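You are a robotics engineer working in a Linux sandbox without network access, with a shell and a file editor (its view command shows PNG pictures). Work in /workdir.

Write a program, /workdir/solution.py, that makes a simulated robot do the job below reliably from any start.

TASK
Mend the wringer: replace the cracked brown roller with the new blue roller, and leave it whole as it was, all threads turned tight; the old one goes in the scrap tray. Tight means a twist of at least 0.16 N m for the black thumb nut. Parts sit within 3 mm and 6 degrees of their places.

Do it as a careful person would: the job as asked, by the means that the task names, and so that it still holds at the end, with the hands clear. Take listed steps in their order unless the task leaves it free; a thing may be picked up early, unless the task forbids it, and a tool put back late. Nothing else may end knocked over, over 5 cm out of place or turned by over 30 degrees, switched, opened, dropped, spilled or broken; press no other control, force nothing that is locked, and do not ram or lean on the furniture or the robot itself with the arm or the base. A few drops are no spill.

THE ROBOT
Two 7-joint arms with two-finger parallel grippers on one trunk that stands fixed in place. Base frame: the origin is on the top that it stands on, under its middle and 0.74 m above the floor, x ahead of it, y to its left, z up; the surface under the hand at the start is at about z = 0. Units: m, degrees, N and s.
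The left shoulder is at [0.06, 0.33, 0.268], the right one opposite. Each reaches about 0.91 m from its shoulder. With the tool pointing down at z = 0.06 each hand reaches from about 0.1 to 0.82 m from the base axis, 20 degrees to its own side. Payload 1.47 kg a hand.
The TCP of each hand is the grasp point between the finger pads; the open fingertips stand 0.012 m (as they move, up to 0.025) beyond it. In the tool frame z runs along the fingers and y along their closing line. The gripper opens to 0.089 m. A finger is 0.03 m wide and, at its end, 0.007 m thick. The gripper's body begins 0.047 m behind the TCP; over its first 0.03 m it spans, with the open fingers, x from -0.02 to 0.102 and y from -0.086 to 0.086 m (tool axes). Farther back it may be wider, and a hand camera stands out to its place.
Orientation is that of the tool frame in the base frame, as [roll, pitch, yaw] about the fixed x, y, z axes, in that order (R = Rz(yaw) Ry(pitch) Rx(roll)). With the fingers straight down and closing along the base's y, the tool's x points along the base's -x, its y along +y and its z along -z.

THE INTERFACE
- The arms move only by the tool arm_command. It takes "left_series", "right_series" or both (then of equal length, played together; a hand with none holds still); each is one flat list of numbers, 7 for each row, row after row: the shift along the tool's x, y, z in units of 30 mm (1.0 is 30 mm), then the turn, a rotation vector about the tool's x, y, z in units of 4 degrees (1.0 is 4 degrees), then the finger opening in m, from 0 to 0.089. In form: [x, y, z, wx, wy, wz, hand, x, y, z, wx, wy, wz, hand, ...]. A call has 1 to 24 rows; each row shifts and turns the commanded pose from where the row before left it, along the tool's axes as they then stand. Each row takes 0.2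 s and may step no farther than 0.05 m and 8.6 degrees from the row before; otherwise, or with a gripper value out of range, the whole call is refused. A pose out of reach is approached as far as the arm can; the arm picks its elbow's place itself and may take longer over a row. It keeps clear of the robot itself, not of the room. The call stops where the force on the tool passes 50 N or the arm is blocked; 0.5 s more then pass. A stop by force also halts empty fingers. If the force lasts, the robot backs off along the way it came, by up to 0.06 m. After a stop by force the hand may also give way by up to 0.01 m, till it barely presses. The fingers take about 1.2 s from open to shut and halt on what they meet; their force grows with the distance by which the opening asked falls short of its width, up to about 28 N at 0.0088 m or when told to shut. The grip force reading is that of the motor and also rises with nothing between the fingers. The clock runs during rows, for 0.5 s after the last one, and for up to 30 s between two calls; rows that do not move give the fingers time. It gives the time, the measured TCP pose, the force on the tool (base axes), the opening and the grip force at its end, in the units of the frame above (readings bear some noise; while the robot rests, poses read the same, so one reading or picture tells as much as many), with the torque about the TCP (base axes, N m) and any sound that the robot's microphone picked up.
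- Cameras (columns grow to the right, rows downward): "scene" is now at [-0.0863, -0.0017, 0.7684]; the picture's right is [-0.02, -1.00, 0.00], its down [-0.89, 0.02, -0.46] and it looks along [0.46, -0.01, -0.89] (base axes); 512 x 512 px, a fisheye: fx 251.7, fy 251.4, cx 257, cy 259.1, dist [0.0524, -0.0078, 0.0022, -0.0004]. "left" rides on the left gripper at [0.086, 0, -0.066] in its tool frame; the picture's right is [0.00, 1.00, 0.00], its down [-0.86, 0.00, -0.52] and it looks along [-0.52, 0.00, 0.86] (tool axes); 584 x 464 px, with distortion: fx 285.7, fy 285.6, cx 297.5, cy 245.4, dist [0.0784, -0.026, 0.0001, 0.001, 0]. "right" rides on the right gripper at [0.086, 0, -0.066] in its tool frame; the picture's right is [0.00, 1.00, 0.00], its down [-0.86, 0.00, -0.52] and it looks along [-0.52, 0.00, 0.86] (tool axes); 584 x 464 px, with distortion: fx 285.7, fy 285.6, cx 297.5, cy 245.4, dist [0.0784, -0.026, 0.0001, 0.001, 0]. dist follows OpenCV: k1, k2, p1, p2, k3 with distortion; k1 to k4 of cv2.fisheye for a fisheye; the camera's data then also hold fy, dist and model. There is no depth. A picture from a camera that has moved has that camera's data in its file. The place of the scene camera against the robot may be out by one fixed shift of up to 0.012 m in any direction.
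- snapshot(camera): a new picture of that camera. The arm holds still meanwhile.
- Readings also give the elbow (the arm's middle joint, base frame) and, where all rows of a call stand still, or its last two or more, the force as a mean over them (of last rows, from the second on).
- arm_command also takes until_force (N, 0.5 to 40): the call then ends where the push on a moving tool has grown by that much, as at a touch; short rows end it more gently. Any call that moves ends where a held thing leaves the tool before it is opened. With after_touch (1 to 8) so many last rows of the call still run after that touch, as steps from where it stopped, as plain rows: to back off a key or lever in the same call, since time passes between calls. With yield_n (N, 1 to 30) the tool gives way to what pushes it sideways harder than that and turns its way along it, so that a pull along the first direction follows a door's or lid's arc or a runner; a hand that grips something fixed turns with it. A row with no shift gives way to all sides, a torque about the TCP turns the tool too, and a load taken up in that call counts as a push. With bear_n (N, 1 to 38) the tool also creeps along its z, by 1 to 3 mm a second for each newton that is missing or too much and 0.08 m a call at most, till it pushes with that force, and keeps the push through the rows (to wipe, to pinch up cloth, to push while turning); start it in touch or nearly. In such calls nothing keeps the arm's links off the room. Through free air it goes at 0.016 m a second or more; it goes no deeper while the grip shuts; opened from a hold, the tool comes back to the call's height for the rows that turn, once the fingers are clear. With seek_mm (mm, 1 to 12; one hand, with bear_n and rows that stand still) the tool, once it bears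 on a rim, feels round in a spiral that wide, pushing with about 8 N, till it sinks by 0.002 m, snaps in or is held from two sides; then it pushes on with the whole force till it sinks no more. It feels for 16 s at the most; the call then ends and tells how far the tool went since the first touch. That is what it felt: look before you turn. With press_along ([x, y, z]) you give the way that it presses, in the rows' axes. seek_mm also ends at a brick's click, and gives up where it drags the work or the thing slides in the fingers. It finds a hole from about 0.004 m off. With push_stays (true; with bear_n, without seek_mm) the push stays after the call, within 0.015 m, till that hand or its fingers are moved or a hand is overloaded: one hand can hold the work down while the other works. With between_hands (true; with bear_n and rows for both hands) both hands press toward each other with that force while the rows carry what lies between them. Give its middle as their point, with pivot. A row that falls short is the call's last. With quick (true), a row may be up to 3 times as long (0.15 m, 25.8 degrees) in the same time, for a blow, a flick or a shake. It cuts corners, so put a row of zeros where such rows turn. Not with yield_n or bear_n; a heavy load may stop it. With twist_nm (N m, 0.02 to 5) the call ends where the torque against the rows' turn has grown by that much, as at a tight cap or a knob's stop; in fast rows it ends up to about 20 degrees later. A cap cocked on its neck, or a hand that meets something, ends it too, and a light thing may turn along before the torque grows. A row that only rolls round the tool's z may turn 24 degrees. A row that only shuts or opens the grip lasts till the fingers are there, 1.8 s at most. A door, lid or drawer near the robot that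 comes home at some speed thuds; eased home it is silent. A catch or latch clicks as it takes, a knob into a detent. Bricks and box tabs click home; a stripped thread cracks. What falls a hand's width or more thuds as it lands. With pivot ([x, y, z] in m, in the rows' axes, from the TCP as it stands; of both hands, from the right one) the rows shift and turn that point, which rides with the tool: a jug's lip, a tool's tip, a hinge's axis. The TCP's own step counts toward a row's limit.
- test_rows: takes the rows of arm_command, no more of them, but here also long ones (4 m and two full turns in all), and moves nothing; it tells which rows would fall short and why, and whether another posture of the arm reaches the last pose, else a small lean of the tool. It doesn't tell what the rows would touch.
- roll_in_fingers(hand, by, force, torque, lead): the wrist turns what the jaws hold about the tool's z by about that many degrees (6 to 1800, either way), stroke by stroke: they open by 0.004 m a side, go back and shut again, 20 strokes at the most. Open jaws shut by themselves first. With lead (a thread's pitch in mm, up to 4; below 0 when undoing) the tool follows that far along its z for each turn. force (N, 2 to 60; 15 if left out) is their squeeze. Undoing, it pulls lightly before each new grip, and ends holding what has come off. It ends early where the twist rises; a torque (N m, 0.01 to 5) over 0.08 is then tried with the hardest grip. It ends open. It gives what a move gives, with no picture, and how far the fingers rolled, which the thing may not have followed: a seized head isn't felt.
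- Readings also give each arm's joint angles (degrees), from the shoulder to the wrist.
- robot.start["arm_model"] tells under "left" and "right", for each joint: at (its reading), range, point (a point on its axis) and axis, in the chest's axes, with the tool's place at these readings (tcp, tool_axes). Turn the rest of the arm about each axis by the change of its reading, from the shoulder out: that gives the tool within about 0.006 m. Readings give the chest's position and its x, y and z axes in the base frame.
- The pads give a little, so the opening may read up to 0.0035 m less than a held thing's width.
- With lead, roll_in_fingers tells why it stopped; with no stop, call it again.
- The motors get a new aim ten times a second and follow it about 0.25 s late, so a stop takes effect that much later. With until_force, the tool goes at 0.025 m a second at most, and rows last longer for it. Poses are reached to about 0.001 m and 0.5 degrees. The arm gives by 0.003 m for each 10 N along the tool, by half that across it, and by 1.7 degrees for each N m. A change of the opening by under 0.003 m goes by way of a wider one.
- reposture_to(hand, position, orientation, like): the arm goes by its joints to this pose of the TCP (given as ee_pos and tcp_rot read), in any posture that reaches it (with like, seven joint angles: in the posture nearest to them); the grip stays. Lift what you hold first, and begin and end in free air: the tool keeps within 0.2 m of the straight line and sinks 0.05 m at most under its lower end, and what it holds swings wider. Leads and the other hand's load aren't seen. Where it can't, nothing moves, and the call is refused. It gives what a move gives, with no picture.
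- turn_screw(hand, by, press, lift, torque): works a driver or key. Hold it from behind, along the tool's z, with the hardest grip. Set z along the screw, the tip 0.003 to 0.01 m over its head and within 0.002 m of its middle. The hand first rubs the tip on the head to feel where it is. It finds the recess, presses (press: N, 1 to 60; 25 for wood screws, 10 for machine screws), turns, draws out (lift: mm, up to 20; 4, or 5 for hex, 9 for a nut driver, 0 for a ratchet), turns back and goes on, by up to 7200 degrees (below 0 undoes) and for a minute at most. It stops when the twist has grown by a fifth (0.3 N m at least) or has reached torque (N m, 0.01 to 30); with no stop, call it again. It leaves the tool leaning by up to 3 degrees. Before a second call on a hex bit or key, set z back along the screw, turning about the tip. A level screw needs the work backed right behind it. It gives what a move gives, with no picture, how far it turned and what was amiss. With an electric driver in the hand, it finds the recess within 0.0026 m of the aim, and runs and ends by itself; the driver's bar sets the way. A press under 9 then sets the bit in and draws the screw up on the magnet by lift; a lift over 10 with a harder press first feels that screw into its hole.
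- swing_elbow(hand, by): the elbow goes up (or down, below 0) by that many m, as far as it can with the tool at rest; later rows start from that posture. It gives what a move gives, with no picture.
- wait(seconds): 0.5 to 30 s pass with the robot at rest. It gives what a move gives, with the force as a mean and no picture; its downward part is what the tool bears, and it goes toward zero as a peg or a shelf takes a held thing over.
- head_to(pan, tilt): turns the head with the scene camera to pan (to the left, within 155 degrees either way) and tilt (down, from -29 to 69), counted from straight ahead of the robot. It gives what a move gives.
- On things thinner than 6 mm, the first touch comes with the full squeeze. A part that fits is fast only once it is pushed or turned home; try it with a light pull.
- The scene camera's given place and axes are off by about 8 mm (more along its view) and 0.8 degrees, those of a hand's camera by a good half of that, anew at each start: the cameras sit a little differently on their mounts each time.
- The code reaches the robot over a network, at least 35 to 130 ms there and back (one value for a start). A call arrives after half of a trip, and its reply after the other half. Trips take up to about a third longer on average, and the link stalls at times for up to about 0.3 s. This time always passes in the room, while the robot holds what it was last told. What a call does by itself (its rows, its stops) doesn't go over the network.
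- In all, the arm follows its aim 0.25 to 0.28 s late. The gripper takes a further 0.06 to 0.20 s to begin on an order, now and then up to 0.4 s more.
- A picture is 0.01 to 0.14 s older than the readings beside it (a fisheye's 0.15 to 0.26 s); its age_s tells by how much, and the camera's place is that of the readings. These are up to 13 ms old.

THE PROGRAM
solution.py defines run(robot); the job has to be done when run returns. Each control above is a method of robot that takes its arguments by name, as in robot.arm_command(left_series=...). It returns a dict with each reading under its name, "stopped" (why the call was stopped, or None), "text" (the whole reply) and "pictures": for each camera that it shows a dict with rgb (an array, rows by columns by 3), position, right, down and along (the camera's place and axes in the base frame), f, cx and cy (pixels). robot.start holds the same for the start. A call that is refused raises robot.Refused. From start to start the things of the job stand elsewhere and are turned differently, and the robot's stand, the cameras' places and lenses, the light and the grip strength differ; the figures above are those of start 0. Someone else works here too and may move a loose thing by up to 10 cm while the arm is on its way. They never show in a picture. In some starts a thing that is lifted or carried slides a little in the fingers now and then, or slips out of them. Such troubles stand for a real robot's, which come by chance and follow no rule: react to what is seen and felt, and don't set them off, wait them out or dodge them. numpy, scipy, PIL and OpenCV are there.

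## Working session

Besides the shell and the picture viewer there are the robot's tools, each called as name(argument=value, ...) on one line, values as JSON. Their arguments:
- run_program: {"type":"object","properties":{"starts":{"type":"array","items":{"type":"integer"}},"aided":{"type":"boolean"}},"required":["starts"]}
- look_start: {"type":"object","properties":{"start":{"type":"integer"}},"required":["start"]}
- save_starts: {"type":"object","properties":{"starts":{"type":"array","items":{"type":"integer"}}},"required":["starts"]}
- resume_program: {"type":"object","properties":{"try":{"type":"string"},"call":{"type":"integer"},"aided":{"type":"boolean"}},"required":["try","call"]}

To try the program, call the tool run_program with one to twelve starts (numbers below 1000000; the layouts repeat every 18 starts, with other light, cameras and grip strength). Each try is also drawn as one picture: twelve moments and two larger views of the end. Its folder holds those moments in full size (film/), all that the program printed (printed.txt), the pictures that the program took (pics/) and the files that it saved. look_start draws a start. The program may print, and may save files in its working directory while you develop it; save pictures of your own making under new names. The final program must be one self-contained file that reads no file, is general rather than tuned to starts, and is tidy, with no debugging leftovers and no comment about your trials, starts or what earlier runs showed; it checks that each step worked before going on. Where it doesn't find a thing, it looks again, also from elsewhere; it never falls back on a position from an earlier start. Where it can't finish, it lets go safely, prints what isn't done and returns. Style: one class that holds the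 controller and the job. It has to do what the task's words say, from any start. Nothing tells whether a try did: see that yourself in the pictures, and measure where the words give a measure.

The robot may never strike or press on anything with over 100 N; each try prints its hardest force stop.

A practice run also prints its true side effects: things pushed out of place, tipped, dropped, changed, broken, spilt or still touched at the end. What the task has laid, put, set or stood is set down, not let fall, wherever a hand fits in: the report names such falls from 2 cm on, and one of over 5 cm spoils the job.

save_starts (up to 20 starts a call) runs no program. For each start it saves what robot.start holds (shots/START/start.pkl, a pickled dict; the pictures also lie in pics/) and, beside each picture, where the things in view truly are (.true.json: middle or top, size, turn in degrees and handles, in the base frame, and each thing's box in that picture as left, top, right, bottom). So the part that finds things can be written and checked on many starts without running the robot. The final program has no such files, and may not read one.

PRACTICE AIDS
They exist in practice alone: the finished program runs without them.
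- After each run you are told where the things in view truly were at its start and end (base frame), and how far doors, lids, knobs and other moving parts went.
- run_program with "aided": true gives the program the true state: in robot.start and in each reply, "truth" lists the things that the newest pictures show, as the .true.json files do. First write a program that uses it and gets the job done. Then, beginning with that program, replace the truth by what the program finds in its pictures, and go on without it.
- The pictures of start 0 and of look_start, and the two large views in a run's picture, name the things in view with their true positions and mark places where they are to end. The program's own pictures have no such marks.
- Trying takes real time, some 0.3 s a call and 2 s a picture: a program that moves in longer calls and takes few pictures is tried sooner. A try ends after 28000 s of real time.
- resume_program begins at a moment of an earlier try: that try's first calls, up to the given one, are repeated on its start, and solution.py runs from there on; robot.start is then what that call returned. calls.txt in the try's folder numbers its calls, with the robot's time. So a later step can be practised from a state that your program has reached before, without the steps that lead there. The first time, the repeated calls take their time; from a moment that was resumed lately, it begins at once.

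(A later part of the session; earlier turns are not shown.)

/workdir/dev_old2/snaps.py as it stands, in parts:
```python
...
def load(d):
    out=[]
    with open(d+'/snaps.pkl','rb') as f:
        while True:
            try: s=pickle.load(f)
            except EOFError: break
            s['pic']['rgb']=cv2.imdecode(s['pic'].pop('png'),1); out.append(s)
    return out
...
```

```bash
cd /workdir && cat dev/p4.py
```

```text
    # ---- the room

    def pillars(self):
        return np.array([*map(self.shoulder, HANDS), (0.0, 0.0)])

    def pillar_distance(self, points):
        return np.linalg.norm(points[..., None, :2] - self.pillars(), axis=-1).min(-1)

    def pillar_gap(self, points):
        """Clearance of points from the robot's columns, which carry wider parts above."""
        return (self.pillar_distance(points) - np.where(points[:, 2] > 0.17, 0.1, 0.06)).min()

    def chart(self, views):
        """Maps the heights of what stays: bare table, low things and the tall white leaflet."""
        floor = grid(MAP_CORNER, MAP_CELL, MAP_SHAPE, 0.0)
        bare = self.votes(views, 'table', floor)[0] > 0.5
        _, labels, sizes, _ = cv2.connectedComponentsWithStats(cv2.erode(np.uint8(bare), np.ones((7, 7), np.uint8)))
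        top = cv2.convexHull(cv2.findNonZero(np.uint8(labels == 1 + sizes[1:, cv2.CC_STAT_AREA].argmax())))
        top = fill_hull(np.zeros(MAP_SHAPE, np.uint8), top[:, 0], 1) > 0
        ground = np.where(bare & top, 0, LOW).astype(np.float32)
        unknown = ~bare & (self.footprints(self.poses, 0.03) == 0) & (self.pillar_distance(floor) > 0.13)
        unknown = cv2.morphologyEx(np.uint8(unknown), cv2.MORPH_OPEN, np.ones((9, 9), np.uint8)) > 0
        for z in np.arange(0.07, 0.26, 0.03):
            white, table = (self.votes(views, colour, floor + [0, 0, z])[0] for colour in ('white', 'table'))
            ground[(white > 1.5) & (table < 0.5) & unknown] = z + 0.03
        ground = np.where(unknown, cv2.dilate(ground, np.ones((9, 9), np.uint8)), ground)
        ground[self.footprints(self.poses, 0.015) > 0] = 0
        self.ground = cv2.morphologyEx(ground, cv2.MORPH_OPEN, np.ones((3, 3), np.uint8))

    def footprints(self, names, margin, ground=None):
        heights = np.zeros(MAP_SHAPE, np.float32) if ground is None else ground
        for name in names:
            for solid in self.part(name).solids:
                points = placed(self.poses[name], solid)
                layer = fill_hull(np.zeros_like(heights), (points[:, :2] - MAP_CORNER) / MAP_CELL, points[:, 2].max())
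                heights = np.maximum(heights, layer)
        size = 2 * round(margin / MAP_CELL) + 1
        return cv2.dilate(heights, cv2.getStructuringElement(cv2.MORPH_ELLIPSE, (size, size)))

    def heights(self, margin, without=()):
        return self.footprints([name for name in self.poses if name not in without], margin, self.ground)

    def headroom(self, heights, points):
        cells = np.round((points[:, :2] - MAP_CORNER) / MAP_CELL).astype(int)
        columns, rows = np.clip(cells, 0, np.subtract(MAP_SHAPE[::-1], 1)).T
        return (points[:, 2] - heights[rows, columns]).min()

    def on_table(self, pose, margin=0.0):
        """Whether a place is clear of the wringer and the tray."""
        return self.headroom(self.footprints(('wringer', 'tray'), margin), at_height(pose, 0.0)[None, :3, 3]) == 0

    def set_ground(self, place, height):
        """Corrects the low part of the map round a place."""
        near = np.linalg.norm(grid(MAP_CORNER - place[:2], MAP_CELL, MAP_SHAPE, 0.0), axis=2) < 0.05
        self.ground[near & (self.ground <= LOW)] = height

    def parking(self, name, home=None):
        """Free places on the table for a part as (cost, pose), those handiest to `home` first."""
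        home, part = self.poses[name] if home is None else home, self.part(name)
        floor = grid(MAP_CORNER, MAP_CELL, MAP_SHAPE, 0.0)
        room = cv2.distanceTransform(np.uint8(self.heights(0.0, [] if part.loose else [name]) == 0), cv2.DIST_L2, 5) * MAP_CELL
        room = np.minimum(room, self.pillar_distance(floor) - 0.11)
        places = floor[::4, ::4]
        radius = np.linalg.norm(places[..., :2] - self.shoulder(self.hands[0]), axis=2)
        costs = np.linalg.norm(places[..., :2] - home[:2, 3], axis=2) * 4 + np.maximum(abs(radius - 0.42) - 0.12, 0) * 15
        costs += np.maximum(0.32 - np.linalg.norm(places[..., :2] - self.shoulder(self.hands[1]), axis=2), 0) * 15
        length = 0.0 if is_small(name) else np.ptp(np.concatenate(part.solids)[:, 0])
        roomy, spots = 0.14 if part.loose else 0.075, []
        for swing in range(-180, 180, 30) if part.period else (0,):
            level = turn('z', bearing_of(home[:3, 0]) + swing)
            spine = placed(level, [[x, 0, 0] for x in np.linspace(-length / 2, length / 2, 9)])
            clear = np.min([look_up(room, ((places + point)[..., :2] - MAP_CORNER) / MAP_CELL) for point in spine], 0)
            total = np.where(clear > 0.05, costs + abs(swing) / 240 + np.maximum(roomy - clear, 0) * 20, np.inf)
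            while total.min() < 6:
                place = places.reshape(-1, 3)[total.argmin()]
                spots.append((total.min(), shift(*place) @ level))
                total[np.linalg.norm(places - place, axis=2) < 0.035] = np.inf
        return sorted(spots, key=first)[:400]

    # ---- planning

    def route(self, hand, start, end, load=None, without=()):
        """Tool poses from start to end that pass round the shoulder and low over all things, or None.

        `load` holds the points of a carried part in the tool's frame."""
        def polar(pose):
            azimuth, heading = self.azimuth(hand, pose[:3, 3]), self.heading(hand, pose)
            tilt = turn_vector(inv(downward(azimuth + heading)) @ pose)
            return np.array([azimuth, np.linalg.norm(pose[:2, 3] - self.shoulder(hand)), heading, *tilt])

        def misses_pillars(path):
            gaps = [self.pillar_gap(placed(pose, load)) for pose in (start, end, *path)]
            return min(gaps) > min(0.015, *gaps[:2]) - 0.004

        heights, points = self.heights(0.02, without), gripper_points(self.opening[hand])
        points = points if load is None else np.concatenate([points, load])
        origin, goal = polar(start), polar(end)
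        span = np.abs(goal - origin)
        count = int(max(span[0] / 3, span[1] / 0.02, (span[0] + span[2]) / 7, span[3:].max() / 0.1)) + 3
        best, best_cost = None, np.inf
        for bulge, timing in itertools.product((0.0, -0.05, 0.05, 0.1, 0.2), (1.0, 0.5, 2.0)):
            level = []
            for share in np.linspace(0, 1, count + int(abs(bulge) / 0.01)):
                azimuth, radius, heading, *tilt = origin + (goal - origin) * share ** np.array([1, 1, timing, 1, 1, 1])
                radius += bulge * np.sin(np.pi * share)
                level.append(shift(*self.shoulder(hand)) @ turn('z', azimuth) @ shift(radius) @ downward(heading) @ spin(tilt))
            needed = np.array([0.018 - self.headroom(heights, placed(pose, points)) for pose in level])
            needed[[0, -1]] = np.maximum(needed[[0, -1]], [start[2, 3], end[2, 3]])
            needed[1:-1] = maximum_filter1d(needed[1:-1], 3)
            needed = np.minimum(np.maximum.accumulate(needed), np.maximum.accumulate(needed[::-1])[::-1])
            path = [shift(z=z) @ pose for z, pose in zip(needed, level)]
            cost = needed.max() + 0.3 * needed.mean() + 0.3 * abs(bulge) + 0.01 * (timing != 1)
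            if cost < best_cost and (load is None or misses_pillars(path)):
                best, best_cost = path, cost
        return best

    def ways_out(self, hand, name, tool, load, seated):
        """Ways for the tool to lead a part clear of its place: upward, and out of the wringer then sideways."""
        up = shift(z=ENTRY[kind_of(name)] + 0.008 if seated else 0.02) @ tool
        ways = [[up]]
        if seated and kind_of(name) in ('bearing', 'roller'):
            heights, gripper = self.heights(0.01, [name]), gripper_points(self.part(name).opening)
            for side in (0.095, -0.095):
                steps = [shift(*self.poses['wringer'][:3, 1] * side * share) @ up for share in np.linspace(0.4, 1, 7)]
                room = min(self.headroom(heights, placed(step, np.concatenate([gripper, load]))) for step in steps)
                if room > 0.002 and self.pillar_gap(placed(steps[-1], load)) > 0.015 and self.solve(hand, steps[-1]) is not None:
                    ways.append([up, steps[-1]])
        return ways

    def haul(self, hand, name, pick, put, grasp):
        """Tool poses that carry a part, held at `grasp` in the tool's frame, to just above `put`; or None."""
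        load, paths = placed(grasp, lattice(self.part(name).solids)), []
        for out, back in itertools.product(self.ways_out(hand, name, pick, load, name in self.seated),
                                           self.ways_out(hand, name, put, load, in_wringer(put @ grasp))):
            path = self.route(hand, out[-1], back[-1], load, [name])
            if path:
                paths.append([*out, *path, *back[::-1]])
        return min(paths, key=effort, default=None)

    def strain(self, hand, pose, opening, maps):
        """How awkward a tool pose is; infinite where it is out of reach or the hand would touch something.

        `maps` are height maps with growing margins."""
        points = placed(pose, gripper_points(opening))
        tight = [self.headroom(heights, points) < 0.001 for heights in maps]
        joints = None if tight[0] else self.solve(hand, pose)
        if joints is None:
            return np.inf
        limits = self.arms[hand]['range']
        spare = np.minimum(joints - limits[:, 0], limits[:, 1] - joints)
        missed = sum(np.allclose(pose, miss, atol=[0.3, 0.3, 0.3, 0.01]) for miss in self.misses)
        posture = np.sum(np.maximum(1 - spare / 20, 0) ** 2) + abs(joints[6]) / 600 + abs(joints[4]) / 150
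        return 0.7 * sum(tight) ** 2 + missed + posture

    def reachable(self, hand, poses):
        rows = self.rows(hand, poses, 4.0, 180.0)
        try:
            reply = self.robot.test_rows(**{hand + '_series': np.ravel(rows).tolist()})
        except self.robot.Refused:
            return False
        return 'every row is in reach' in reply['text']

    def options(self, hand, name, targets):
        """Ways to take a part and set it down, as (cost, tool pose there, tool pose at the target, target)."""
        def rated(pose, tools):
            around = [self.ground] if kind_of(name) == 'bearing' and in_wringer(pose) else maps
            tools = [(cost + self.strain(hand, pose @ tool, part.opening, around), pose @ tool) for cost, tool in tools]
            return sorted((tool for tool in tools if tool[0] < np.inf), key=first)[:3]

        part, found = self.part(name), []
        maps = [self.heights(margin, [name]) for margin in (0.0, 0.005, 0.01)]
        for taking, setting in [(None, as_held(part, self.held[2]))] if self.held else holds(part):
            picks = [(0.0, self.tool(hand))] if self.held else rated(self.poses[name], taking)
            puts = ((cost, target, rated(target, setting)) for cost, target in targets if picks)
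            for cost, target, tools in itertools.islice((put for put in puts if put[2]), 12):
                pairs = [(cost + a + b + abs(self.heading(hand, pick) - self.heading(hand, put)) / 500, pick, put)
                         for a, pick in picks for b, put in tools]
                found += [(total + 0.2 * rank, pick, put, target)
                          for rank, (total, pick, put) in enumerate(sorted(pairs, key=first))]
        return sorted(found, key=first)

    def plan(self, hand, name, targets):
        """The best option for which the robot confirms the whole way, or None. Short, low ways are preferred."""
        def thinned(path, count):
            return [path[i] for i in np.linspace(0, len(path) - 1, count).round().astype(int)]

        options = self.options(hand, name, targets)
        for done in range(0, min(len(options), 160), 20):
            ways = []
            for cost, pick, put, target in options[done:done + 20]:
                path = self.haul(hand, name, pick, put, inv(pick) @ self.poses[name])
                if path:
                    ways.append((cost + effort(path), path, pick, put, target))
            for _, path, pick, put, target in sorted(ways, key=first):
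                there = [] if self.held else thinned(self.route(hand, self.tool(hand), pick), 7) + [pick]
                if self.reachable(hand, [*there, *thinned(path, 14), put]):
                    return pick, put, target
        return None

    # ---- moving about

    def relocate(self, hand, pose):
        """Takes an empty hand up, over to above the pose by its joints, and down to it."""
        here = self.tool(hand)
        for outward in (0.0, 0.1):
            away = turn('z', self.azimuth(hand, here[:3, 3]))[:3, 0] * outward
            self.move(hand, shift(*away) @ at_height(here, max(here[2, 3], 0.36)), step=0.045)
            if self.tool(hand)[2, 3] > 0.34:
                break
        high = at_height(pose, max(pose[2, 3], 0.36))
        if not self.swing(hand, high):
            self.swing(hand, self.around_shoulder(hand, self.azimuth(hand, pose[:3, 3]), 0.35, 0.38, 0))
            self.move(hand, *self.route(hand, self.tool(hand), pose))
        self.move(hand, pose, step=0.045)

    def travel(self, hand, pose):
        """Takes an empty hand over all things to a pose that is open from above."""
        natural = self.solve(hand, self.tool(hand))
        if natural is not None and np.abs(natural - self.joints(hand)).max() < 25:
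            self.move(hand, *self.route(hand, self.tool(hand), pose), pose, step=0.04)
        if gap(self.tool(hand), pose)[0] > 0.006 or gap(self.tool(hand), pose)[1] > 2:
            self.relocate(hand, pose)
        return gap(self.tool(hand), pose)[0] < 0.006

    def stow(self, hand):
        if gap(self.tool(hand), self.lookout(hand))[0] > 0.02:
            self.relocate(hand, self.lookout(hand))

    def hover(self, hand, point, height, heading=0.0, lean=0.0):
        """Puts the other hand away and brings this one, open, over a point."""
        self.stow(HANDS[1 - HANDS.index(hand)])
        radius = np.clip(np.linalg.norm(point[:2] - self.shoulder(hand)), 0.2 if heading else 0.27, 0.68)
        pose = self.around_shoulder(hand, self.azimuth(hand, point), radius, 0.0, 0)
        pose = pose @ turn('z', -heading) @ turn('y', min(max(radius - 0.27, 0) * 150, lean))
        needed = 0.03 - self.headroom(self.heights(0.02), placed(pose, gripper_points(OPEN)))
        self.opening[hand] = OPEN
        self.travel(hand, shift(z=max(needed, point[2] + height)) @ pose)

    def overlook(self, pose, height, heading=0.0, lean=20.0):
        """A picture from above a place."""
        hand = self.nearest_hand(pose)
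        self.hover(hand, pose[:3, 3], height, heading, lean)
        return self.look(hand)

    def round_about(self, name, pose):
        """Pictures from three sides of the place of a thing."""
        height = {'roller': 0.12, 'bar': 0.2, 'tray': 0.2}.get(kind_of(name), 0.08)
        return [self.overlook(pose, height, heading, 0.0) for heading in (-120, 120, 0)]

    def nearest_hand(self, pose):
        near = np.linalg.norm(pose[:2, 3] - self.shoulder(self.hands[0])) < 0.66
        return self.hands[0] if near else min(HANDS, key=lambda hand: np.linalg.norm(pose[:2, 3] - self.shoulder(hand)))
```

```bash
cd /workdir && cat dev/p5.py
```

```text
    # ---- finding things

    def survey(self):
        """Pictures of the whole table from both hands and from the head."""
        views = []
        for hand in HANDS:
            self.stow(hand)
            self.grip(hand, OPEN)
        for hand in HANDS:
            for outward, radius in ((-10, 0.33), (-50, 0.33), (95, 0.25), (40, 0.28)):
                if self.swing(hand, self.lookout(hand, outward, radius)):
                    views.append(self.look(hand))
            self.stow(hand)
        self.state = self.robot.head_to(pan=0, tilt=60)
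        return views + [self.look('scene')]

    def find_things(self):
        views = self.survey()
        for name in ('wringer', 'tray', 'new roller'):
            pose, score = self.match(views, name, TABLE_MIDDLE, 0.85, 0.006)
            note('found', name, fmt(pose), round(score, 2))
            if score < 0.4:
                views = [self.overlook(pose, 0.35), *self.survey()]
                pose, score = self.match(views, name, TABLE_MIDDLE, 0.85, 0.006)
            if score < 0.3:
                raise RuntimeError(f'the {name} is not to be seen')
            self.poses[name] = pose
        views = views[:-1]
        ends = [self.poses['wringer'] @ turn('z', yaw) for yaw in (0, 180)]
        self.poses['wringer'] = max(ends, key=lambda frame: self.handle_score(views, frame))
        self.chart(views)
        self.fill_wringer()
        middle = (self.poses['wringer'] + self.poses['new roller'])[:2, 3] / 2
        self.hands = sorted(HANDS, key=lambda hand: np.linalg.norm(middle - self.shoulder(hand)))

    def handle_score(self, views, frame):
        """How well the views agree on a wooden crank handle at the frame's far end."""
        points = placed(frame, grid((0.19, -0.06), 0.004, (31, 9), 0.128))
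        (wood, seen), (table, _) = self.votes(views, 'wood', points), self.votes(views, 'table', points)
        return ((wood - table).mean(1) / np.maximum(seen.mean(1), 2)).max()

    def fill_wringer(self):
        self.seated = set(SEATS) - {'new roller', 'near spring', 'far spring'}
        self.poses.update({name: self.poses['wringer'] @ SEATS[name] for name in self.seated})

    def seat(self, name):
        """Where a part comes to rest when it is put in; for a nut that is the tip of its rod."""
        return self.poses['wringer'] @ SEATS[name] @ shift(z=THREAD * (kind_of(name) == 'nut'))

    def circle(self, hand, pose, distance):
        """Pictures of a nut on its rod from round about."""
        views, azimuth = [], self.azimuth(hand, pose[:3, 3])
        for heading, lean in ((-135, 0), (-45, 25), (45, 0), (135, 25)):
            aim = shift(*pose[:3, 3]) @ shift(z=0.0135) @ downward(azimuth + heading, lean) @ shift(z=-distance)
            if views:
                self.move(hand, aim)
            else:
                self.travel(hand, aim)
            views.append(self.look(hand))
        return views

    def measure_wringer(self):
        """Measures the two nuts' places, and with them how the working hand's camera sits."""
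        hand, rods = self.hands[0], {}
        for name in ('far nut', 'near nut'):
            pose, views = self.poses[name], []
            for distance in (0.05,) if self.calibrated else (0.13, 0.05):
                views += self.circle(hand, pose, distance)
                reaches = (20, 16, 10, 5, 3, 3) if distance > 0.1 else (10, 5, 3, 3)
                pose, support = self.fit(views, MODELS['nut'], pose, (0.01, 0.01, 0.001, 0, 0, 0), reaches,
                                         None if self.calibrated else (0.004,) * 3 + (0.4,) * 3)
                note('rod', name, fmt(pose), round(support, 2))
            if support < 0.6:
                raise RuntimeError(f'the {name} is not to be seen on the wringer')
            self.calibrated.add(hand)
            rods[name] = pose[:2, 3]
        span = rods['far nut'] - rods['near nut']
        if abs(np.linalg.norm(span) - 2 * ROD_SPAN) > 0.004:
            raise RuntimeError('the nuts are not where the wringer has its rods')
        self.poses['wringer'] = shift(*(rods['near nut'] + span / 2)) @ turn('z', bearing_of(span))
        note('wringer', fmt(self.poses['wringer']), np.linalg.norm(span))
        self.fill_wringer()

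    def confirm(self, views, name, pose):
        """Whether the pictures show a thing at a pose."""
        seen, support = self.fit(views, self.part(name), pose)
        distance, degrees = gap(seen, pose)
        note('confirm', name, fmt(seen), round(support, 2), round(1000 * distance, 1), round(degrees, 1))
        return support > 0.4 and distance < (0.006 if views[0]['camera'] in self.calibrated else 0.014) and degrees < 7

    def recognise(self, views, name, place):
        """Whether the thing lies at a place; if so, its pose and its way of resting are noted."""
        last, fits = bearing_of(self.poses[name][:3, 0]), []
        levels = (0.0,) if name == 'tray' or self.on_table(place, 0.015) else (0.0, 0.004, 0.01)
        for kind in [kind for kind in MODELS if kind_of(kind) == kind_of(name)] if is_small(name) else [name]:
            part = MODELS[kind]
            yaws = np.arange(0, part.period or 1, 30) if is_small(name) else [wrap(2 * (bearing_of(place[:3, 0]) - last)) / 2]
            for yaw, level in itertools.product(yaws, levels):
                pose, support = self.fit(views, part, shift(*place[:2, 3], level) @ turn('z', last + yaw))
                cover = max(self.agreement(views, part.outlined + more, part.colour, pose) for more in ([], part.hiding))
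                fits.append((support + cover - 5 * level, support, cover, kind, pose))
        score, support, _, kind, pose = max(fits, key=first)
        note('recognise', name, fmt(place), [(fit[3], fmt(fit[4]), round(fit[1], 2), round(fit[2], 2)) for fit in [max(fits, key=first)] + sorted([f for f in fits if f[3] != kind], key=first)[-1:]])
        if support < 0.45 or score < 1.1:
            return False
        self.poses[name], self.models[name] = pose, MODELS[kind]
        self.set_ground(pose[:3, 3], pose[2, 3])
        return True

    def whereabouts(self, name):
        """Yields places where a loose thing may lie: its last one, then others near that, then all over the table."""
        last, views, tried = self.poses[name], [], []
        yield last
        for centre, reach, count in ((last[:3, 3], 0.2, 2), (TABLE_MIDDLE, 0.85, 4), (last[:3, 3], 0.35, 4)):
            views += self.survey() if reach > 0.5 else [self.overlook(last, 0.25, heading) for heading in (-100, 100, 0)]
            for _ in range(count):
                place, score = self.match(views, name, centre, reach, avoid=tried)
                note('search', name, reach, fmt(place), round(score, 2))
                if score > 0.2:
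                    tried.append(place[:3, 3])
                    yield place

    def locate(self, name):
        """Finds a loose thing and measures its pose. Returns the pictures that show it."""
        for place in self.whereabouts(name):
            for reach in (0.11, 0.03):
                views, aim = self.round_about(name, place), place
                place, score = self.match(views, name, aim[:3, 3], reach, 0.002 if is_small(name) else 0.004)
                note('match', name, fmt(place), round(score, 2))
                if score < 0.15 or gap(place, aim)[0] < 0.035:
                    break
            if score >= 0.15 and self.recognise(views, name, place):
                self.check_spring(views, name)
                return views
        raise RuntimeError(f'the {name} is not to be found')

    def check_spring(self, views, name):
        """Looks for a bearing's spring if the pictures show the bearing without it."""
        spring, pose = name.replace('bearing', 'spring'), self.poses[name]
        if spring not in self.poses:
            note('steel', name, round(self.steel_share(views, self.part(name), pose), 2))
        if spring not in self.poses and self.steel_share(views, self.part(name), pose) < 0.25:
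            self.poses[spring] = at_height(pose, 0.0)
            self.locate(spring)

    # ---- handling parts

    def holding(self, hand):
        return self.width(hand) > self.opening[hand] + 0.006

    def squeeze(self, hand, name):
        part = self.part(name)
        self.grip(hand, 0.0 if part.loose else part.width - 0.014)
        return self.holding(hand) and (part.loose or abs(self.width(hand) - part.width) < 0.004)

    def let_go(self, hand, name):
        self.grip(hand, self.part(name).opening)
        self.held = None
        self.move(hand, shift(z=HOVER) @ self.tool(hand), step=0.015)

    def choose(self, name, targets):
        """A hand and its plan for taking a part to one of the targets, or else to a handier place.

        The last value tells whether the plan ends at a target."""
        for final in (True, False):
            if not final and is_small(name) and name not in self.seated:
                self.models[name] = loosely(self.part(name))
            places = targets if final or not targets else self.parking(name, targets[0][1])
            for hand in self.hands if places else ():
                farthest = max(np.linalg.norm(pose[:2, 3] - self.shoulder(hand)) for pose in (self.poses[name], places[0][1]))
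                if farthest < 0.8 and (hand in self.calibrated or not in_wringer(places[0][1])):
                    if np.linalg.norm((self.tool(hand) - self.poses[name])[:2, 3]) > 0.06 or self.tool(hand)[2, 3] > 0.4:
                        self.hover(hand, self.poses[name][:3, 3], 0.12)
                    self.opening[hand] = self.part(name).opening
                    plan = self.plan(hand, name, places)
                    if plan:
                        return hand, plan, final
        raise RuntimeError(f'no hand can move the {name}')

    def close_in(self, hand, name, pick):
        """Brings the fingers round a part and grips it; False if it has gone or is badly held."""
        if self.travel(hand, shift(z=HOVER) @ pick):
            if name not in self.seated and not self.confirm([self.look(hand)], name, self.poses[name]):
                self.misses.append(pick)
                return False
            self.settle(hand, shift(z=HOVER) @ pick, 0.001)
            stopped = self.move(hand, shift(z=0.002) @ pick, step=0.005, until_force=6)
            if not stopped and self.settle(hand, pick) and self.squeeze(hand, name):
                self.held = hand, name, inv(self.tool(hand)) @ self.gripped(hand, name)
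                return True
            note('missed', name, stopped, self.width(hand))
            self.let_go(hand, name)
        self.misses.append(pick)
        return False

    def gripped(self, hand, name):
        """Where a part lies once the fingers have centred and squared it."""
        tool, part, pose = self.tool(hand), self.part(name), self.poses[name]
        across = tool[:3, 1]
        pose = shift(*across * (across @ (tool[:3, 3] - placed(pose, [0, 0, part.z])))) @ pose
        if part.period and not part.loose:
            pose = pose @ turn('z', (bearing_of(across) - bearing_of(pose[:3, 0]) + 45) % 90 - 45)
        return pose

    def carry(self, hand, name, put):
        """Lifts the held part and brings it over the tool pose `put`; False if that did not work out."""
        path = self.haul(hand, name, self.tool(hand), put, self.held[2])
        if not path:
            return False
        if name in self.seated and self.move(hand, path[0], step=0.005, until_force=20) and self.holding(hand):
            raise RuntimeError(f'the {name} sticks in the wringer')
        self.seated.discard(name)
        if self.holding(hand):
            self.move(hand, *path, step=0.025, angle=6)
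        return self.holding(hand) and gap(self.tool(hand), path[-1])[0] < 0.008

    def set_down(self, hand, name, put, target):
        """Lowers the held part till it touches and lets go; False if it is lost or meets something."""
        self.settle(hand, shift(z=0.02) @ put, 0.0015)
        for _ in range(2):
            self.move(hand, shift(z=-0.006) @ put, step=0.003, until_force=2.5)
            height = (self.tool(hand) - put)[2, 3]
            if height < 0.009:
                break
        note('set down', name, round(1000 * height, 1), bool(self.state['stopped']))
        if not self.holding(hand):
            return False
        if height > 0.009:
            self.set_ground(target[:3, 3], LOW)
            return False
        self.poses[name] = shift(*(self.tool(hand) - put)[:2, 3]) @ target
        self.let_go(hand, name)
        return True

    def sag(self, hand, name):
        """How far the held part has slid down in the fingers."""
        pose = self.tool(hand) @ self.held[2]
        seen, support = self.fit([self.look(hand)], self.part(name), pose, (0, 0, 0.004, 0, 0, 0))
        note('sag', name, fmt(pose), fmt(seen), round(support, 2))
        return np.clip((pose - seen)[2, 3], -0.006, 0.006) if support > 0.4 else 0.0

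    def fit_in(self, hand, name, put):
        """Lowers a held part onto its rods or into its slots, feeling round where it catches."""
        entry, fingers = ENTRY[kind_of(name)], turn('z', bearing_of(put[:3, 1]) - 90)
        if kind_of(name) == 'nut':
            put = shift(z=self.sag(hand, name)) @ put
        for offset in SEARCH:
            aim = shift(*fingers[:3, :2] @ offset) @ put
            self.settle(hand, shift(z=entry + 0.009) @ aim, 0.0008)
            for height in (0.006, 0.003):
                self.move(hand, self.steadied(hand, shift(z=entry + height) @ aim), until_force=3)
            for force in (3, 8):
                self.move(hand, self.steadied(hand, shift(z=-0.007) @ aim), step=0.003, until_force=force)
                height = (self.tool(hand) - put)[2, 3]
                note('fit in', name, np.round(offset, 4), force, round(1000 * height, 1), np.round(1000 * (self.tool(hand) - aim)[:2, 3], 1))
                if height < 0.0015:
                    break
            if not self.holding(hand) or height < min(0.007, entry / 2):
                return self.holding(hand)
        return False

    def dropped(self, hand, name):
        """Notes that a part has left the fingers, and looks whether it lies in its seat or where else."""
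        note('DROPPED', name, fmt(self.tool(hand)))
        pose, seat = self.tool(hand) @ self.held[2], self.seat(name)
        self.held, self.poses[name] = None, pose
        self.grip(hand, self.part(name).opening)
        self.move(hand, shift(z=HOVER) @ self.tool(hand))
        if np.linalg.norm((pose - seat)[:2, 3]) < 0.02 and in_wringer(pose):
            seat = min(self.seats_for(name), key=lambda option: gap(option[1], pose)[1])[1]
            if self.confirm(self.round_about(name, seat), name, seat):
                self.poses[name] = seat
                self.seated.add(name)
                return
        below = shift(*pose[:2, 3]) @ turn('z', bearing_of(pose[:3, 0]))
        place, score = self.match([self.overlook(below, 0.25)], name, below[:3, 3], 0.2)
        self.poses[name] = shift(*(place - below)[:3, 3] * (score > 0.3)) @ below
        self.locate(name)

    def deliver(self, hand, name, put, target):
        """Takes the held part to its target; False if it ends up elsewhere."""
        if self.carry(hand, name, put):
            if not in_wringer(target) and self.set_down(hand, name, put, target):
                return True
            if in_wringer(target) and self.fit_in(hand, name, put):
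                self.poses[name] = target
                self.seated.add(name)
                if kind_of(name) != 'nut':
                    self.let_go(hand, name)
                return True
        self.lay_aside(hand, name)
        return in_wringer(target) and name in self.seated

    def lay_aside(self, hand, name):
        """Parks the part that a hand holds, or looks for it if it has left the fingers."""
        for _ in range(4):
            if not self.holding(hand):
                return self.dropped(hand, name)
            self.poses[name] = self.tool(hand) @ self.held[2]
            plan = self.plan(hand, name, self.parking(name))
            if not plan:
                self.move(hand, shift(z=0.03) @ self.tool(hand), step=0.005, until_force=10)
            elif self.carry(hand, name, plan[1]) and self.set_down(hand, name, *plan[1:]):
                return None
        return self.put_down(hand, name)

    def put_down(self, hand, name):
        """Lowers the held part straight down till something bears it, and lets go."""
        self.move(hand, at_height(self.tool(hand), 0.015), step=0.004, until_force=3)
        pose = self.tool(hand) @ self.held[2]
        self.poses[name] = shift(*pose[:2, 3]) @ turn('z', bearing_of(pose[:3, 0]))
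        self.let_go(hand, name)

    def attempt(self, name, targets):
        """Takes a part to one of the (cost, pose) that `targets(name)` lists; False if it has not got there yet.

        A toppled part is only turned up, and one that lies awkwardly is only brought to a handier place."""
        if name not in self.seated:
            self.locate(name)
        toppled = self.part(name).turns_to
        hand, (pick, put, target), final = self.choose(name, self.parking(name) if toppled else targets(name))
        goal = put @ inv(pick) @ self.poses[name]
        note('plan', name, hand, final, fmt(pick), np.round(pick[:3, 2], 2), fmt(put), np.round(put[:3, 2], 2))
        moved = self.close_in(hand, name, pick) and self.deliver(hand, name, goal @ inv(self.held[2]), target)
        return moved and final and not toppled

    def transfer(self, name, targets):
        if not any(self.attempt(name, targets) for _ in range(12)):
            raise RuntimeError(f'the {name} does not get to its place')

    def park(self, name):
        if not any(self.on_table(self.poses[name]) or self.attempt(name, self.parking) for _ in range(8)):
            raise RuntimeError(f'the {name} does not get out of the wringer')

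    # ---- the nuts

    def on_rod(self, hand, name, rise, heading):
        """Tool pose for a nut that stands `rise` above the bar; the heading counts from the arm's azimuth."""
        place = placed(self.poses['wringer'], SEATS[name][:3, 3])
        return shift(*place) @ shift(z=NUT_GRIP + rise) @ downward(self.azimuth(hand, place) + heading)

    def roll_to(self, hand, heading, pitch=0.0, **options):
        now = self.heading(hand, self.tool(hand))
        count = int(abs(now - heading) / 23.9) + 1
        step = (now - heading) / count
        return self.send(hand, [[0, 0, pitch * step / 360 / 0.03, 0, 0, step / 4, self.opening[hand]]] * count, **options)

    def comes_off(self, hand):
        start = self.tool(hand)
        if not self.move(hand, shift(z=0.007) @ start, step=0.002, until_force=4) or not self.holding(hand):
            return True
        self.move(hand, start)
        return False

    def grasp_nut(self, hand, name, rise, heading):
        """Takes a new grip on a nut that is on its rod."""
        aim = self.on_rod(hand, name, rise, heading)
        if gap(self.tool(hand), aim)[0] < 0.012:
            self.grip(hand, 0.042)
            self.roll_to(hand, heading)
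        else:
            self.opening[hand] = MODELS['nut'].opening
            if not self.travel(hand, shift(z=0.03) @ aim) or self.move(hand, aim, step=0.005, until_force=8):
                raise RuntimeError(f'the fingers do not get round the {name}')
        self.settle(hand, aim, 0.001)
        return self.squeeze(hand, name)

    def unscrew(self, name):
        hand = self.hands[0]
        for stroke in range(20):
            rise = min(stroke * PITCH * STROKE / 360, THREAD)
            if not self.grasp_nut(hand, name, rise, -STROKE / 2):
                raise RuntimeError(f'the {name} is not between the fingers')
            self.roll_to(hand, STROKE / 2, PITCH)
            if rise > THREAD / 2 and self.comes_off(hand):
                self.held = hand, name, inv(shift(z=NUT_GRIP) @ downward())
                self.seated.discard(name)
                self.lay_aside(hand, name)
                return self.park(name)
        raise RuntimeError(f'the {name} does not come off')

    def run_down(self, hand, name):
        """Turns a nut from the tip of its rod down the thread; True if it meets the bar."""
        for stroke in range(14):
            rise = max(THREAD - stroke * PITCH * STROKE / 360, 0)
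            if (stroke or not self.held) and not self.grasp_nut(hand, name, rise, STROKE / 2):
                break
            if self.roll_to(hand, -STROKE / 2, PITCH, twist_nm=0.12):
                return rise < THREAD / 2
        return False

    def tighten(self, hand):
        for _ in range(4):
            self.state = self.robot.roll_in_fingers(hand=hand, by=360, force=30, torque=TWIST, lead=1000 * PITCH)
            note('tight', self.state['stopped'], self.state.get('fingers rolled'))
            if 'rose to the torque' in (self.state['stopped'] or ''):
                return True
        return False

    def screw_on(self, name):
        hand, home = self.hands[0], self.poses['wringer'] @ SEATS[name]
        for _ in range(4):
            self.transfer(name, self.seats_for)
            tight = self.run_down(hand, name) and self.tighten(hand)
            self.let_go(hand, name)
            pose, support = self.fit(self.circle(hand, home, 0.05), MODELS['nut'], home, (0.003, 0.003, 0.006, 0, 0, 0))
            note('nut at', tight, fmt(pose), support)
            self.poses[name] = pose
            if support < 0.5:
                self.seated.discard(name)
                self.poses[name] = at_height(home, 0.0)
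            elif tight and gap(pose, home)[0] < 0.0025:
                return
            else:
                self.unscrew(name)
        raise RuntimeError(f'the {name} does not get tight')

    # ---- the job

    def seats_for(self, name):
        return [(0.0, self.seat(name)), (1.0, self.seat(name) @ turn('z', 180))]

    def in_tray(self, name):
        self.locate('tray')
        return [(0.0, self.poses['tray'] @ shift(z=0.004) @ turn('z', yaw)) for yaw in (0, 180)]

    def lies_in_tray(self, name):
        if name in self.seated:
            return False
        if not self.recognise(self.locate('tray'), name, self.poses[name]):
            self.locate(name)
        ends = placed(inv(self.poses['tray']) @ self.poses[name], [[-0.118, 0, 0], [0.118, 0, 0]])
        note('in tray', np.round(ends, 3).tolist())
        return np.all(np.abs(ends[:, :2]) < [0.14, 0.05])

    def scrap(self, name):
        """Sees to it that a roller lies in the tray. One that falls into it is set down anew if a hand can get at it."""
        for _ in range(4):
            if self.lies_in_tray(name):
                return
            try:
                self.transfer(name, self.in_tray)
            except RuntimeError:
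                if not self.lies_in_tray(name):
                    raise
        raise RuntimeError(f'the {name} does not stay in the tray')

    def put_in(self, name):
        """Puts a part in its seat and looks at it there; a bearing that has lost its spring gets it back."""
        self.transfer(name, self.seats_for)
        views = self.round_about(name, self.poses[name])
        self.confirm(views, name, self.poses[name])
        self.check_spring(views, name)
        spring = name.replace('bearing', 'spring')
        if spring in self.poses and spring not in self.seated:
            self.put_in(spring)

    def withdraw(self):
        if self.held:
            hand, name, _ = self.held
            if name in self.seated or not self.holding(hand):
                self.let_go(hand, name)
            else:
                self.put_down(hand, name)
        for hand in HANDS:
            self.stow(hand)

    def mend(self):
        steps = [('take off', self.unscrew, ('far nut', 'near nut')),
                 ('lift out', self.park, ('bar', 'far bearing', 'near bearing')),
                 ('scrap', self.scrap, ('old roller',)),
                 ('put in', self.put_in, ('new roller', 'near bearing', 'far bearing', 'bar')),
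                 ('screw on', self.screw_on, ('near nut', 'far nut')),
                 ('check', self.scrap, ('old roller',))]
        to_do = [(verb, action, name) for verb, action, names in steps for name in names]
        try:
            self.find_things()
            self.measure_wringer()
            while to_do:
                _, action, name = to_do[0]
                action(name)
                to_do.pop(0)
        except (RuntimeError, ValueError, self.robot.Refused) as trouble:
            note(__import__('traceback').format_exc())
            print(f'Stopped, as {trouble}. Not done:', ', '.join(f'{verb} the {name}' for verb, _, name in to_do))
        self.withdraw()
```

```bash
cd /workdir && cat dev/hook.py dev/devrun.py dev/mk.sh; cat dev/snaps.py dev/off.py; ls runs | tail -30; ls runs/012_start100 | head -30
```

```text
import pickle as _pickle, time as _time
_LOG = open('log.txt', 'w')
def log(*a):
    print(*a, file=_LOG, flush=True)
class _Spy:
    def __init__(s, robot):
        s._r = robot; s.start = robot.start; s.Refused = robot.Refused; s.n = 0; s.meta = []; s.truth = None; s.last = robot.start
        _pickle.dump(robot.start, open('start.pkl', 'wb'))
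    def __getattr__(s, name):
        import sys
        def call(**kw):
            f = sys._getframe(1); who = []
            while f and len(who) < 4 and f.f_code.co_name != 'run':
                if f.f_code.co_name not in ('send', 'move', '<lambda>', '<genexpr>', '<listcomp>'): who.append(f.f_code.co_name)
                f = f.f_back
            try: r = getattr(s._r, name)(**kw)
            except s.Refused as e:
                log('REFUSED', name, who, str(e)[:200]); raise
            h = kw.get('hand') or kw.get('camera') or ('left' if 'left_series' in kw else 'right')
            if 'left_ee_pos' in r: s.last = r
            if name == 'snapshot':
                s.n += 1; s.truth = r.get('truth')
                pic = dict(r['pictures'][h]); pic['png'] = cv2.imencode('.png', pic.pop('rgb'))[1]
                with open('snaps.pkl', 'ab') as out:
                    _pickle.dump(dict(n=s.n, who=who, camera=h, pic=pic, mem={k: getattr(getattr(s, '__dict__').get('w'), k, None) for k in ('mount', 'poses', 'calibrated', 'seated', 'held', 'opening', 'hands', 'models', 'misses')}, ground=cv2.imencode('.png', np.uint8(np.round(s.w.ground * 500)))[1], state=dict({k: v for k, v in s.last.items() if k not in ('pictures', 'text', 'arm_model')}, truth=s.truth)), out)
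                log('  snap', s.n, h, '<'.join(who))
                if s.truth and h != 'scene' and who[1] not in ('survey', 'circle'):
                    p = np.array(s.last[h + '_ee_pos'])
                    near = sorted([t for t in s.truth if 'centre' in t and t['name'][:5] not in ('white', 'leafl')], key=lambda t: np.linalg.norm((t['centre'] - p)[:2]))[:2]
                    log('  true', [(t['name'][-7:], t['centre'], t['yaw'], t['tilt']) for t in near])
            elif name == 'test_rows':
                log('  test', '<'.join(who[:2]), r['text'][:150].replace('\n', ' '))
            elif h in ('left', 'right'):
                log('%6.1f' % r['time'], h[0], '<'.join(who[:3]), r[h + '_ee_pos'], r[h + '_tcp_rot'], 'F', r[h + '_contact_force'], 'T', r[h + '_ft_torque'], 'w', r[h + '_grip_width'], r[h + '_finger_force'],
                    np.round(r[h + '_joint angles']).astype(int).tolist(), (r['stopped'] or '')[20:70], r.get('sound', ''))
            return r
        return call


def fmt(T): return np.round(T[:3, 3] * 1000, 1).tolist(), round(float(bearing_of(T[:3, 0])), 1)
def note(*a): log('#', *[str(x).replace('np.float32', '').replace('np.float64', '') for x in a])
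def run(robot):
    import traceback
    robot = _Spy(robot); w = WringerRepair(robot); robot.w = w
    try:
        w.mend()
        print('done', w.state['time'])
    except Exception as e:
        log(traceback.format_exc()); print('FAILED', repr(e), w.state['time'])
    w.look('scene')
cd /workdir; cat dev/p1.py dev/p1b.py dev/p2.py dev/p3.py dev/p4.py dev/p5.py dev/hook.py ${1:-dev/devrun.py} > solution.py; python3 -m py_compile solution.py
import pickle, cv2, numpy as np, glob, sys
def load(d):
    out=[]
    with open(d+'/snaps.pkl','rb') as f:
        while True:
            try: s=pickle.load(f)
            except EOFError: break
            s['pic']['rgb']=cv2.imdecode(s['pic'].pop('png'),1); out.append(s)
    return out
def sheet(ims,cols,sc,out='/tmp/m.png'):
    ims=[cv2.resize(i,None,fx=sc,fy=sc,interpolation=cv2.INTER_AREA if sc<1 else cv2.INTER_CUBIC) for i in ims]
    h=max(i.shape[0] for i in ims); w=max(i.shape[1] for i in ims)
    W=np.zeros((h*((len(ims)+cols-1)//cols),w*cols,3),np.uint8)
    for k,i in enumerate(ims): W[k//cols*h:k//cols*h+i.shape[0],k%cols*w:k%cols*w+i.shape[1]]=i if i.ndim==3 else i[...,None]
    cv2.imwrite(out,W[:,:,::-1])
if __name__=='__main__':
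    S=load(sys.argv[1]); idx=[int(a) for a in sys.argv[4:]] or range(1,len(S)+1)
    ims=[]
    for i in idx:
        im=S[i-1]['pic']['rgb'].copy(); cv2.putText(im,'%d %s'%(i,'<'.join(S[i-1]['who'][1:3])),(5,22),0,0.7,(255,0,0),2); ims.append(im)
    sheet(ims,int(sys.argv[2]),float(sys.argv[3]))
import sys, os, time, glob, pickle
sys.path.insert(0,'/workdir/dev')
from snaps import load, sheet
src=''.join(open('/workdir/dev/%s.py'%n).read() for n in ('p1','p1b','p2','p3','p4','p5') if os.path.exists('/workdir/dev/%s.py'%n))
exec(compile(src,'main','exec'))
def note(*a): print('#',*[str(x).replace('np.float32','').replace('np.float64','') for x in a])
class Fake:
    class Refused(Exception): pass
    def __init__(s,d): s.start=pickle.load(open(d+'/start.pkl','rb')); s.S=load(d); s.i=0
    def snapshot(s,camera): x=s.S[s.i]; return dict(x['state'],pictures={x['camera']:x['pic']})
def opened(d):
    r=Fake(d); w=WringerRepair(r)
    def view(n):
        r.i=n-1; w.state=r.S[n-1]['state']; w.__dict__.update({k:__import__('copy').deepcopy(x) for k,x in r.S[n-1].get('mem',{}).items() if x is not None and k!='resting'}); w.ground=np.float32(cv2.imdecode(r.S[n-1]['ground'],0))/500 if 'ground' in r.S[n-1] else w.ground; v=w.look(r.S[n-1]['camera']); v['truth']=r.S[n-1]['state'].get('truth'); v['who']=r.S[n-1]['who']; v['tool']=w.tool(v['camera']) if v['camera']!='scene' else None; return v
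    return w,view,r
def truths(r,name):
    return [t for s in [r.start]+[x['state'] for x in r.S] for t in s.get('truth') or [] if t['name']==name]
def draw(w,v,kind,pose,size=None,sc=3):
    im=v['rgb'].copy(); im[~w.unhidden(v)]//=2; im[~w.unhidden(v),0]+=40
    p,n,f,wt=w.edges(v,MODELS[kind],pose,3); px=project(v,w.eye(v),placed(pose,p))
    im=cv2.resize(im,None,fx=sc,fy=sc,interpolation=cv2.INTER_CUBIC)
    for a,b,c in zip(px,f,wt):
        cv2.circle(im,tuple(np.round((a+.5)*sc-.5).astype(int)),1,(255,0,0),-1)
        if c>.3: cv2.circle(im,tuple(np.round((b+.5)*sc-.5).astype(int)),1,(0,255,0),-1)
    if size:
        c=np.nan_to_num(project(v,w.eye(v),placed(pose,np.concatenate(MODELS[kind].outlined).mean(0))),nan=200)
        im=cv2.getRectSubPix(im,(size*sc,size*sc),tuple(c*sc))
    return im
def fmt(T): return np.round(T[:3,3]*1000,1).tolist(), round(float(bearing_of(T[:3,0])),1)
def rechart(w,view,n):
    V=[view(i) for i in range(1,9)]; view(n); keep=dict(w.poses); m=dict(w.mount); c=set(w.calibrated)
    view(10); w.mount={k:np.eye(4) for k in w.mount}; w.poses={k:w.poses[k] for k in ('wringer','tray','new roller')}; w.chart(V)
    return view(n)
008_start49
008_start54
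009_start19
009_start20
009_start22
009_start23
009_start25
009_start26
009_start27
009_start28
009_start29
009_start30
009_start32
009_start33
010_start19
010_start22
010_start23
010_start29
011_start18
011_start19
011_start20
011_start22
011_start25
011_start29
012_start100
012_start105
012_start116
012_start18
012_start19
012_start25
calls.txt
film
film.png
log.txt
pics
printed.txt
snaps.pkl
solution.py
start.pkl
```

View /workdir/start0/pics/000_scene.png

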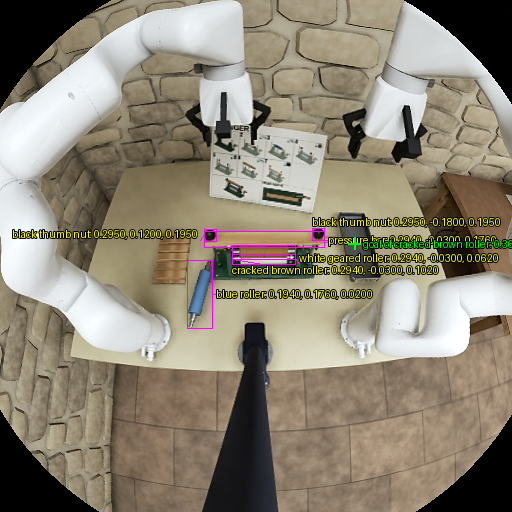

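```bash
cd /workdir; grep -nE "^#" runs/012_start100/log.txt | cut -c1-220 | sed -n 1,200p | grep -nE "rod|wringer|fit in|plan|DROP|found" | head -80
```

```text
1:27:# found wringer ([200.0, 318.0, 0.0], 90.0) 0.7
2:28:# found tray ([266.0, -30.0, 0.0], 177.0) 0.78
3:29:# found new roller ([56.0, 636.0, 0.0], 123.0) 0.88
4:39:# rod far nut ([196.3, 169.3, 186.3], -90.0) 0.95
5:50:# rod far nut ([196.1, 169.5, 186.0], -90.0) 0.9
6:61:# rod near nut ([196.1, 469.3, 186.0], -90.0) 0.78
7:62:# wringer ([196.1, 319.4, 0.0], -90.0) 0.2998601345116326
10:669:# plan bar left False ([196.1, 307.1, 197.2], 90.0) [ 0.    0.5  -0.87] ([416.1, 699.4, 31.2], 120.0) [-0.25  0.43 -0.87]
12:687:# plan far bearing left True ([207.7, 214.4, 141.7], 180.0) [-0.53  0.   -0.85] ([350.0, 281.7, 33.7], -90.0) [-0.   -0.53 -0.85]
14:705:# plan near bearing left True ([207.7, 424.4, 141.7], 180.0) [-0.53  0.   -0.85] ([301.7, 530.0, 33.7], 180.0) [-0.53  0.   -0.85]
18:738:# plan old roller left True ([203.1, 319.4, 116.4], -90.0) [-0.44  0.   -0.9 ] ([266.5, -29.8, 40.0], 179.4) [ 0.  0. -1.]
26:789:# plan new roller left True ([64.2, 631.0, 36.0], 123.1) [ 0.  0. -1.] ([203.1, 319.4, 116.4], 90.0) [-0.44  0.   -0.9 ]
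28:805:# fit in new roller [0. 0.] 3 27.1 [-0.1 -0.4]
29:807:# fit in new roller [0. 0.] 8 -0.1 [-1.  -0.4]
34:842:# plan near bearing left True ([302.0, 528.6, 33.7], 179.4) [-0.53  0.01 -0.85] ([207.7, 424.4, 141.7], 180.0) [-0.53  0.   -0.85]
36:859:# fit in near bearing [0. 0.] 3 17.2 [ 0.2 -0. ]
37:861:# fit in near bearing [0. 0.] 8 -0.6 [0.2 0.8]
43:895:# plan far bearing left True ([350.2, 280.3, 33.7], -89.5) [ 0.   -0.53 -0.85] ([207.7, 214.4, 141.7], 180.0) [-0.53  0.   -0.85]
45:913:# fit in far bearing [0. 0.] 3 18.0 [-0.8 -0.1]
46:915:# fit in far bearing [0. 0.] 8 18.0 [-0.7 -0.1]
47:920:# fit in far bearing [0.0012 0.    ] 3 22.2 [ 0.4 -0.4]
48:922:# fit in far bearing [0.0012 0.    ] 8 22.2 [ 0.5 -0.1]
49:927:# fit in far bearing [-0.0012  0.    ] 3 17.5 [-0.   0.3]
50:929:# fit in far bearing [-0.0012  0.    ] 8 -0.2 [0.1 0. ]
55:990:# plan bar left True ([416.9, 699.7, 31.2], 120.0) [-0.25  0.43 -0.87] ([196.1, 307.1, 197.2], 90.0) [ 0.    0.5  -0.87]
57:999:# DROPPED bar ([424.6, 610.2, 329.9], 115.4)
62:1059:# plan bar left True ([426.9, 654.9, 31.2], 117.0) [-0.23  0.45 -0.87] ([196.1, 307.1, 197.2], 90.0) [ 0.    0.5  -0.87]
64:1077:# fit in bar [0. 0.] 3 36.3 [ 0.6 -0.1]
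65:1079:# fit in bar [0. 0.] 8 22.5 [0.8 0.8]
66:1087:# fit in bar [0.0012 0.    ] 3 36.7 [0.9 0.1]
67:1089:# fit in bar [0.0012 0.    ] 8 36.5 [0.7 0.1]
68:1097:# fit in bar [-0.0012  0.    ] 3 38.7 [ 0.2 -1.5]
69:1099:# fit in bar [-0.0012  0.    ] 8 37.6 [ 0.8 -1.4]
70:1106:# fit in bar [0.     0.0009] 3 38.5 [ 1.1 -0.7]
71:1108:# fit in bar [0.     0.0009] 8 36.8 [ 1.1 -0.7]
72:1116:# fit in bar [ 0.     -0.0009] 3 27.1 [ 0.2 -1.1]
73:1118:# fit in bar [ 0.     -0.0009] 8 22.9 [ 0.6 -1.3]
74:1125:# fit in bar [0.0024 0.    ] 3 12.8 [ 0.1 -0.7]
75:1127:# fit in bar [0.0024 0.    ] 8 12.8 [ 0.1 -0.7]
76:1135:# fit in bar [-0.0024  0.    ] 3 31.8 [-0.2 -0.7]
77:1137:# fit in bar [-0.0024  0.    ] 8 25.7 [ 0.  -1.2]
78:1145:# fit in bar [0.0012 0.0009] 3 40.4 [0.1 1.3]
79:1147:# fit in bar [0.0012 0.0009] 8 37.2 [0.  2.5]
80:1155:# fit in bar [-0.0012 -0.0009] 3 27.3 [-0.4 -0.5]
81:1157:# fit in bar [-0.0012 -0.0009] 8 24.3 [-0.2 -0.7]
82:1165:# fit in bar [ 0.0012 -0.0009] 3 37.0 [-0.1 -0.4]
83:1167:# fit in bar [ 0.0012 -0.0009] 8 13.4 [ 0.3 -0.2]
84:1172:# fit in bar [-0.0012  0.0009] 3 39.3 [-0.7 -0.2]
85:1174:# fit in bar [-0.0012  0.0009] 8 20.1 [-0.6 -0.5]
86:1182:# fit in bar [0.0036 0.    ] 3 33.8 [ 0.1 -1. ]
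87:1184:# fit in bar [0.0036 0.    ] 8 14.0 [-0.1 -1.1]
88:1192:# fit in bar [-0.0036  0.    ] 3 33.4 [0.  0.8]
89:1194:# fit in bar [-0.0036  0.    ] 8 16.0 [-0.3  0.1]
90:1197:# DROPPED bar ([225.9, 325.1, 251.5], 89.9)
```

```bash
cd /workdir && head -c 2500 runs/012_start100/printed.txt; echo; head -20 runs/012_start100/calls.txt | cut -c1-200; python3 - <<'E'
import pickle
s=pickle.load(open('/workdir/runs/012_start100/start.pkl','rb'))
for t in s['truth']: print(t)
E
```

```text
Stopped, as the bar is not to be found. Not done: put in the bar, screw on the near nut, screw on the far nut, check the old roller
done 1585.3

1 1.3 s arm_command
2 3.8 s reposture_to
3 4.6 s arm_command
4 5.4 s arm_command
5 6.1 s arm_command
6 9.3 s reposture_to
7 10.1 s arm_command
8 10.8 s arm_command
9 12.6 s reposture_to
10 12.6 s snapshot
11 14.3 s reposture_to
12 14.4 s snapshot
13 18.0 s reposture_to
14 18.0 s snapshot
15 19.9 s reposture_to
16 19.9 s snapshot
17 21.8 s reposture_to
18 21.9 s snapshot
19 23.5 s reposture_to
20 23.5 s snapshot
{'name': 'white geared roller', 'centre': [0.195, 0.32, 0.062], 'size': [0.236, 0.04, 0.04], 'yaw': -90.0, 'tilt': 6, 'foot_top_z': [0.04, 0.084]}
{'name': 'blue roller', 'centre': [0.063, 0.631, 0.02], 'size': [0.236, 0.04, 0.04], 'yaw': -57.0, 'tilt': 0, 'foot_top_z': [0.0, 0.04]}
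{'name': 'pressure bar', 'centre': [0.194, 0.32, 0.176], 'size': [0.336, 0.034, 0.02], 'yaw': -90.0, 'tilt': 1, 'foot_top_z': [0.165, 0.186]}
{'name': 'bronze bearing', 'centre': [0.195, 0.425, 0.129], 'size': [0.024, 0.024, 0.042], 'yaw': -90.0, 'tilt': 1, 'foot_top_z': [0.108, 0.15]}
{'name': 'pressure spring', 'centre': [0.195, 0.425, 0.151], 'size': [0.018, 0.018, 0.03], 'yaw': -90.0, 'tilt': 1, 'foot_top_z': [0.136, 0.166]}
{'name': 'black thumb nut', 'centre': [0.195, 0.47, 0.195], 'size': [0.031, 0.031, 0.017], 'yaw': -90.0, 'tilt': 0, 'foot_top_z': [0.187, 0.204]}
{'name': 'black thumb nut', 'centre': [0.195, 0.17, 0.195], 'size': [0.031, 0.031, 0.017], 'yaw': -90.0, 'tilt': 0, 'foot_top_z': [0.187, 0.204]}
{'name': 'cracked brown roller', 'centre': [0.195, 0.32, 0.102], 'size': [0.236, 0.04, 0.04], 'yaw': -90.0, 'tilt': 6, 'foot_top_z': [0.08, 0.124]}
{'name': 'wringer scrap', 'top': [0.265, -0.03, 0.004], 'size': [0.104, 0.274], 'yaw': -90.0}
{'name': 'scrap tray', 'centre': [0.265, -0.03, 0.015], 'size': [0.11, 0.28, 0.03], 'yaw': -90.0, 'tilt': 0, 'foot_top_z': [0.0, 0.03]}
```

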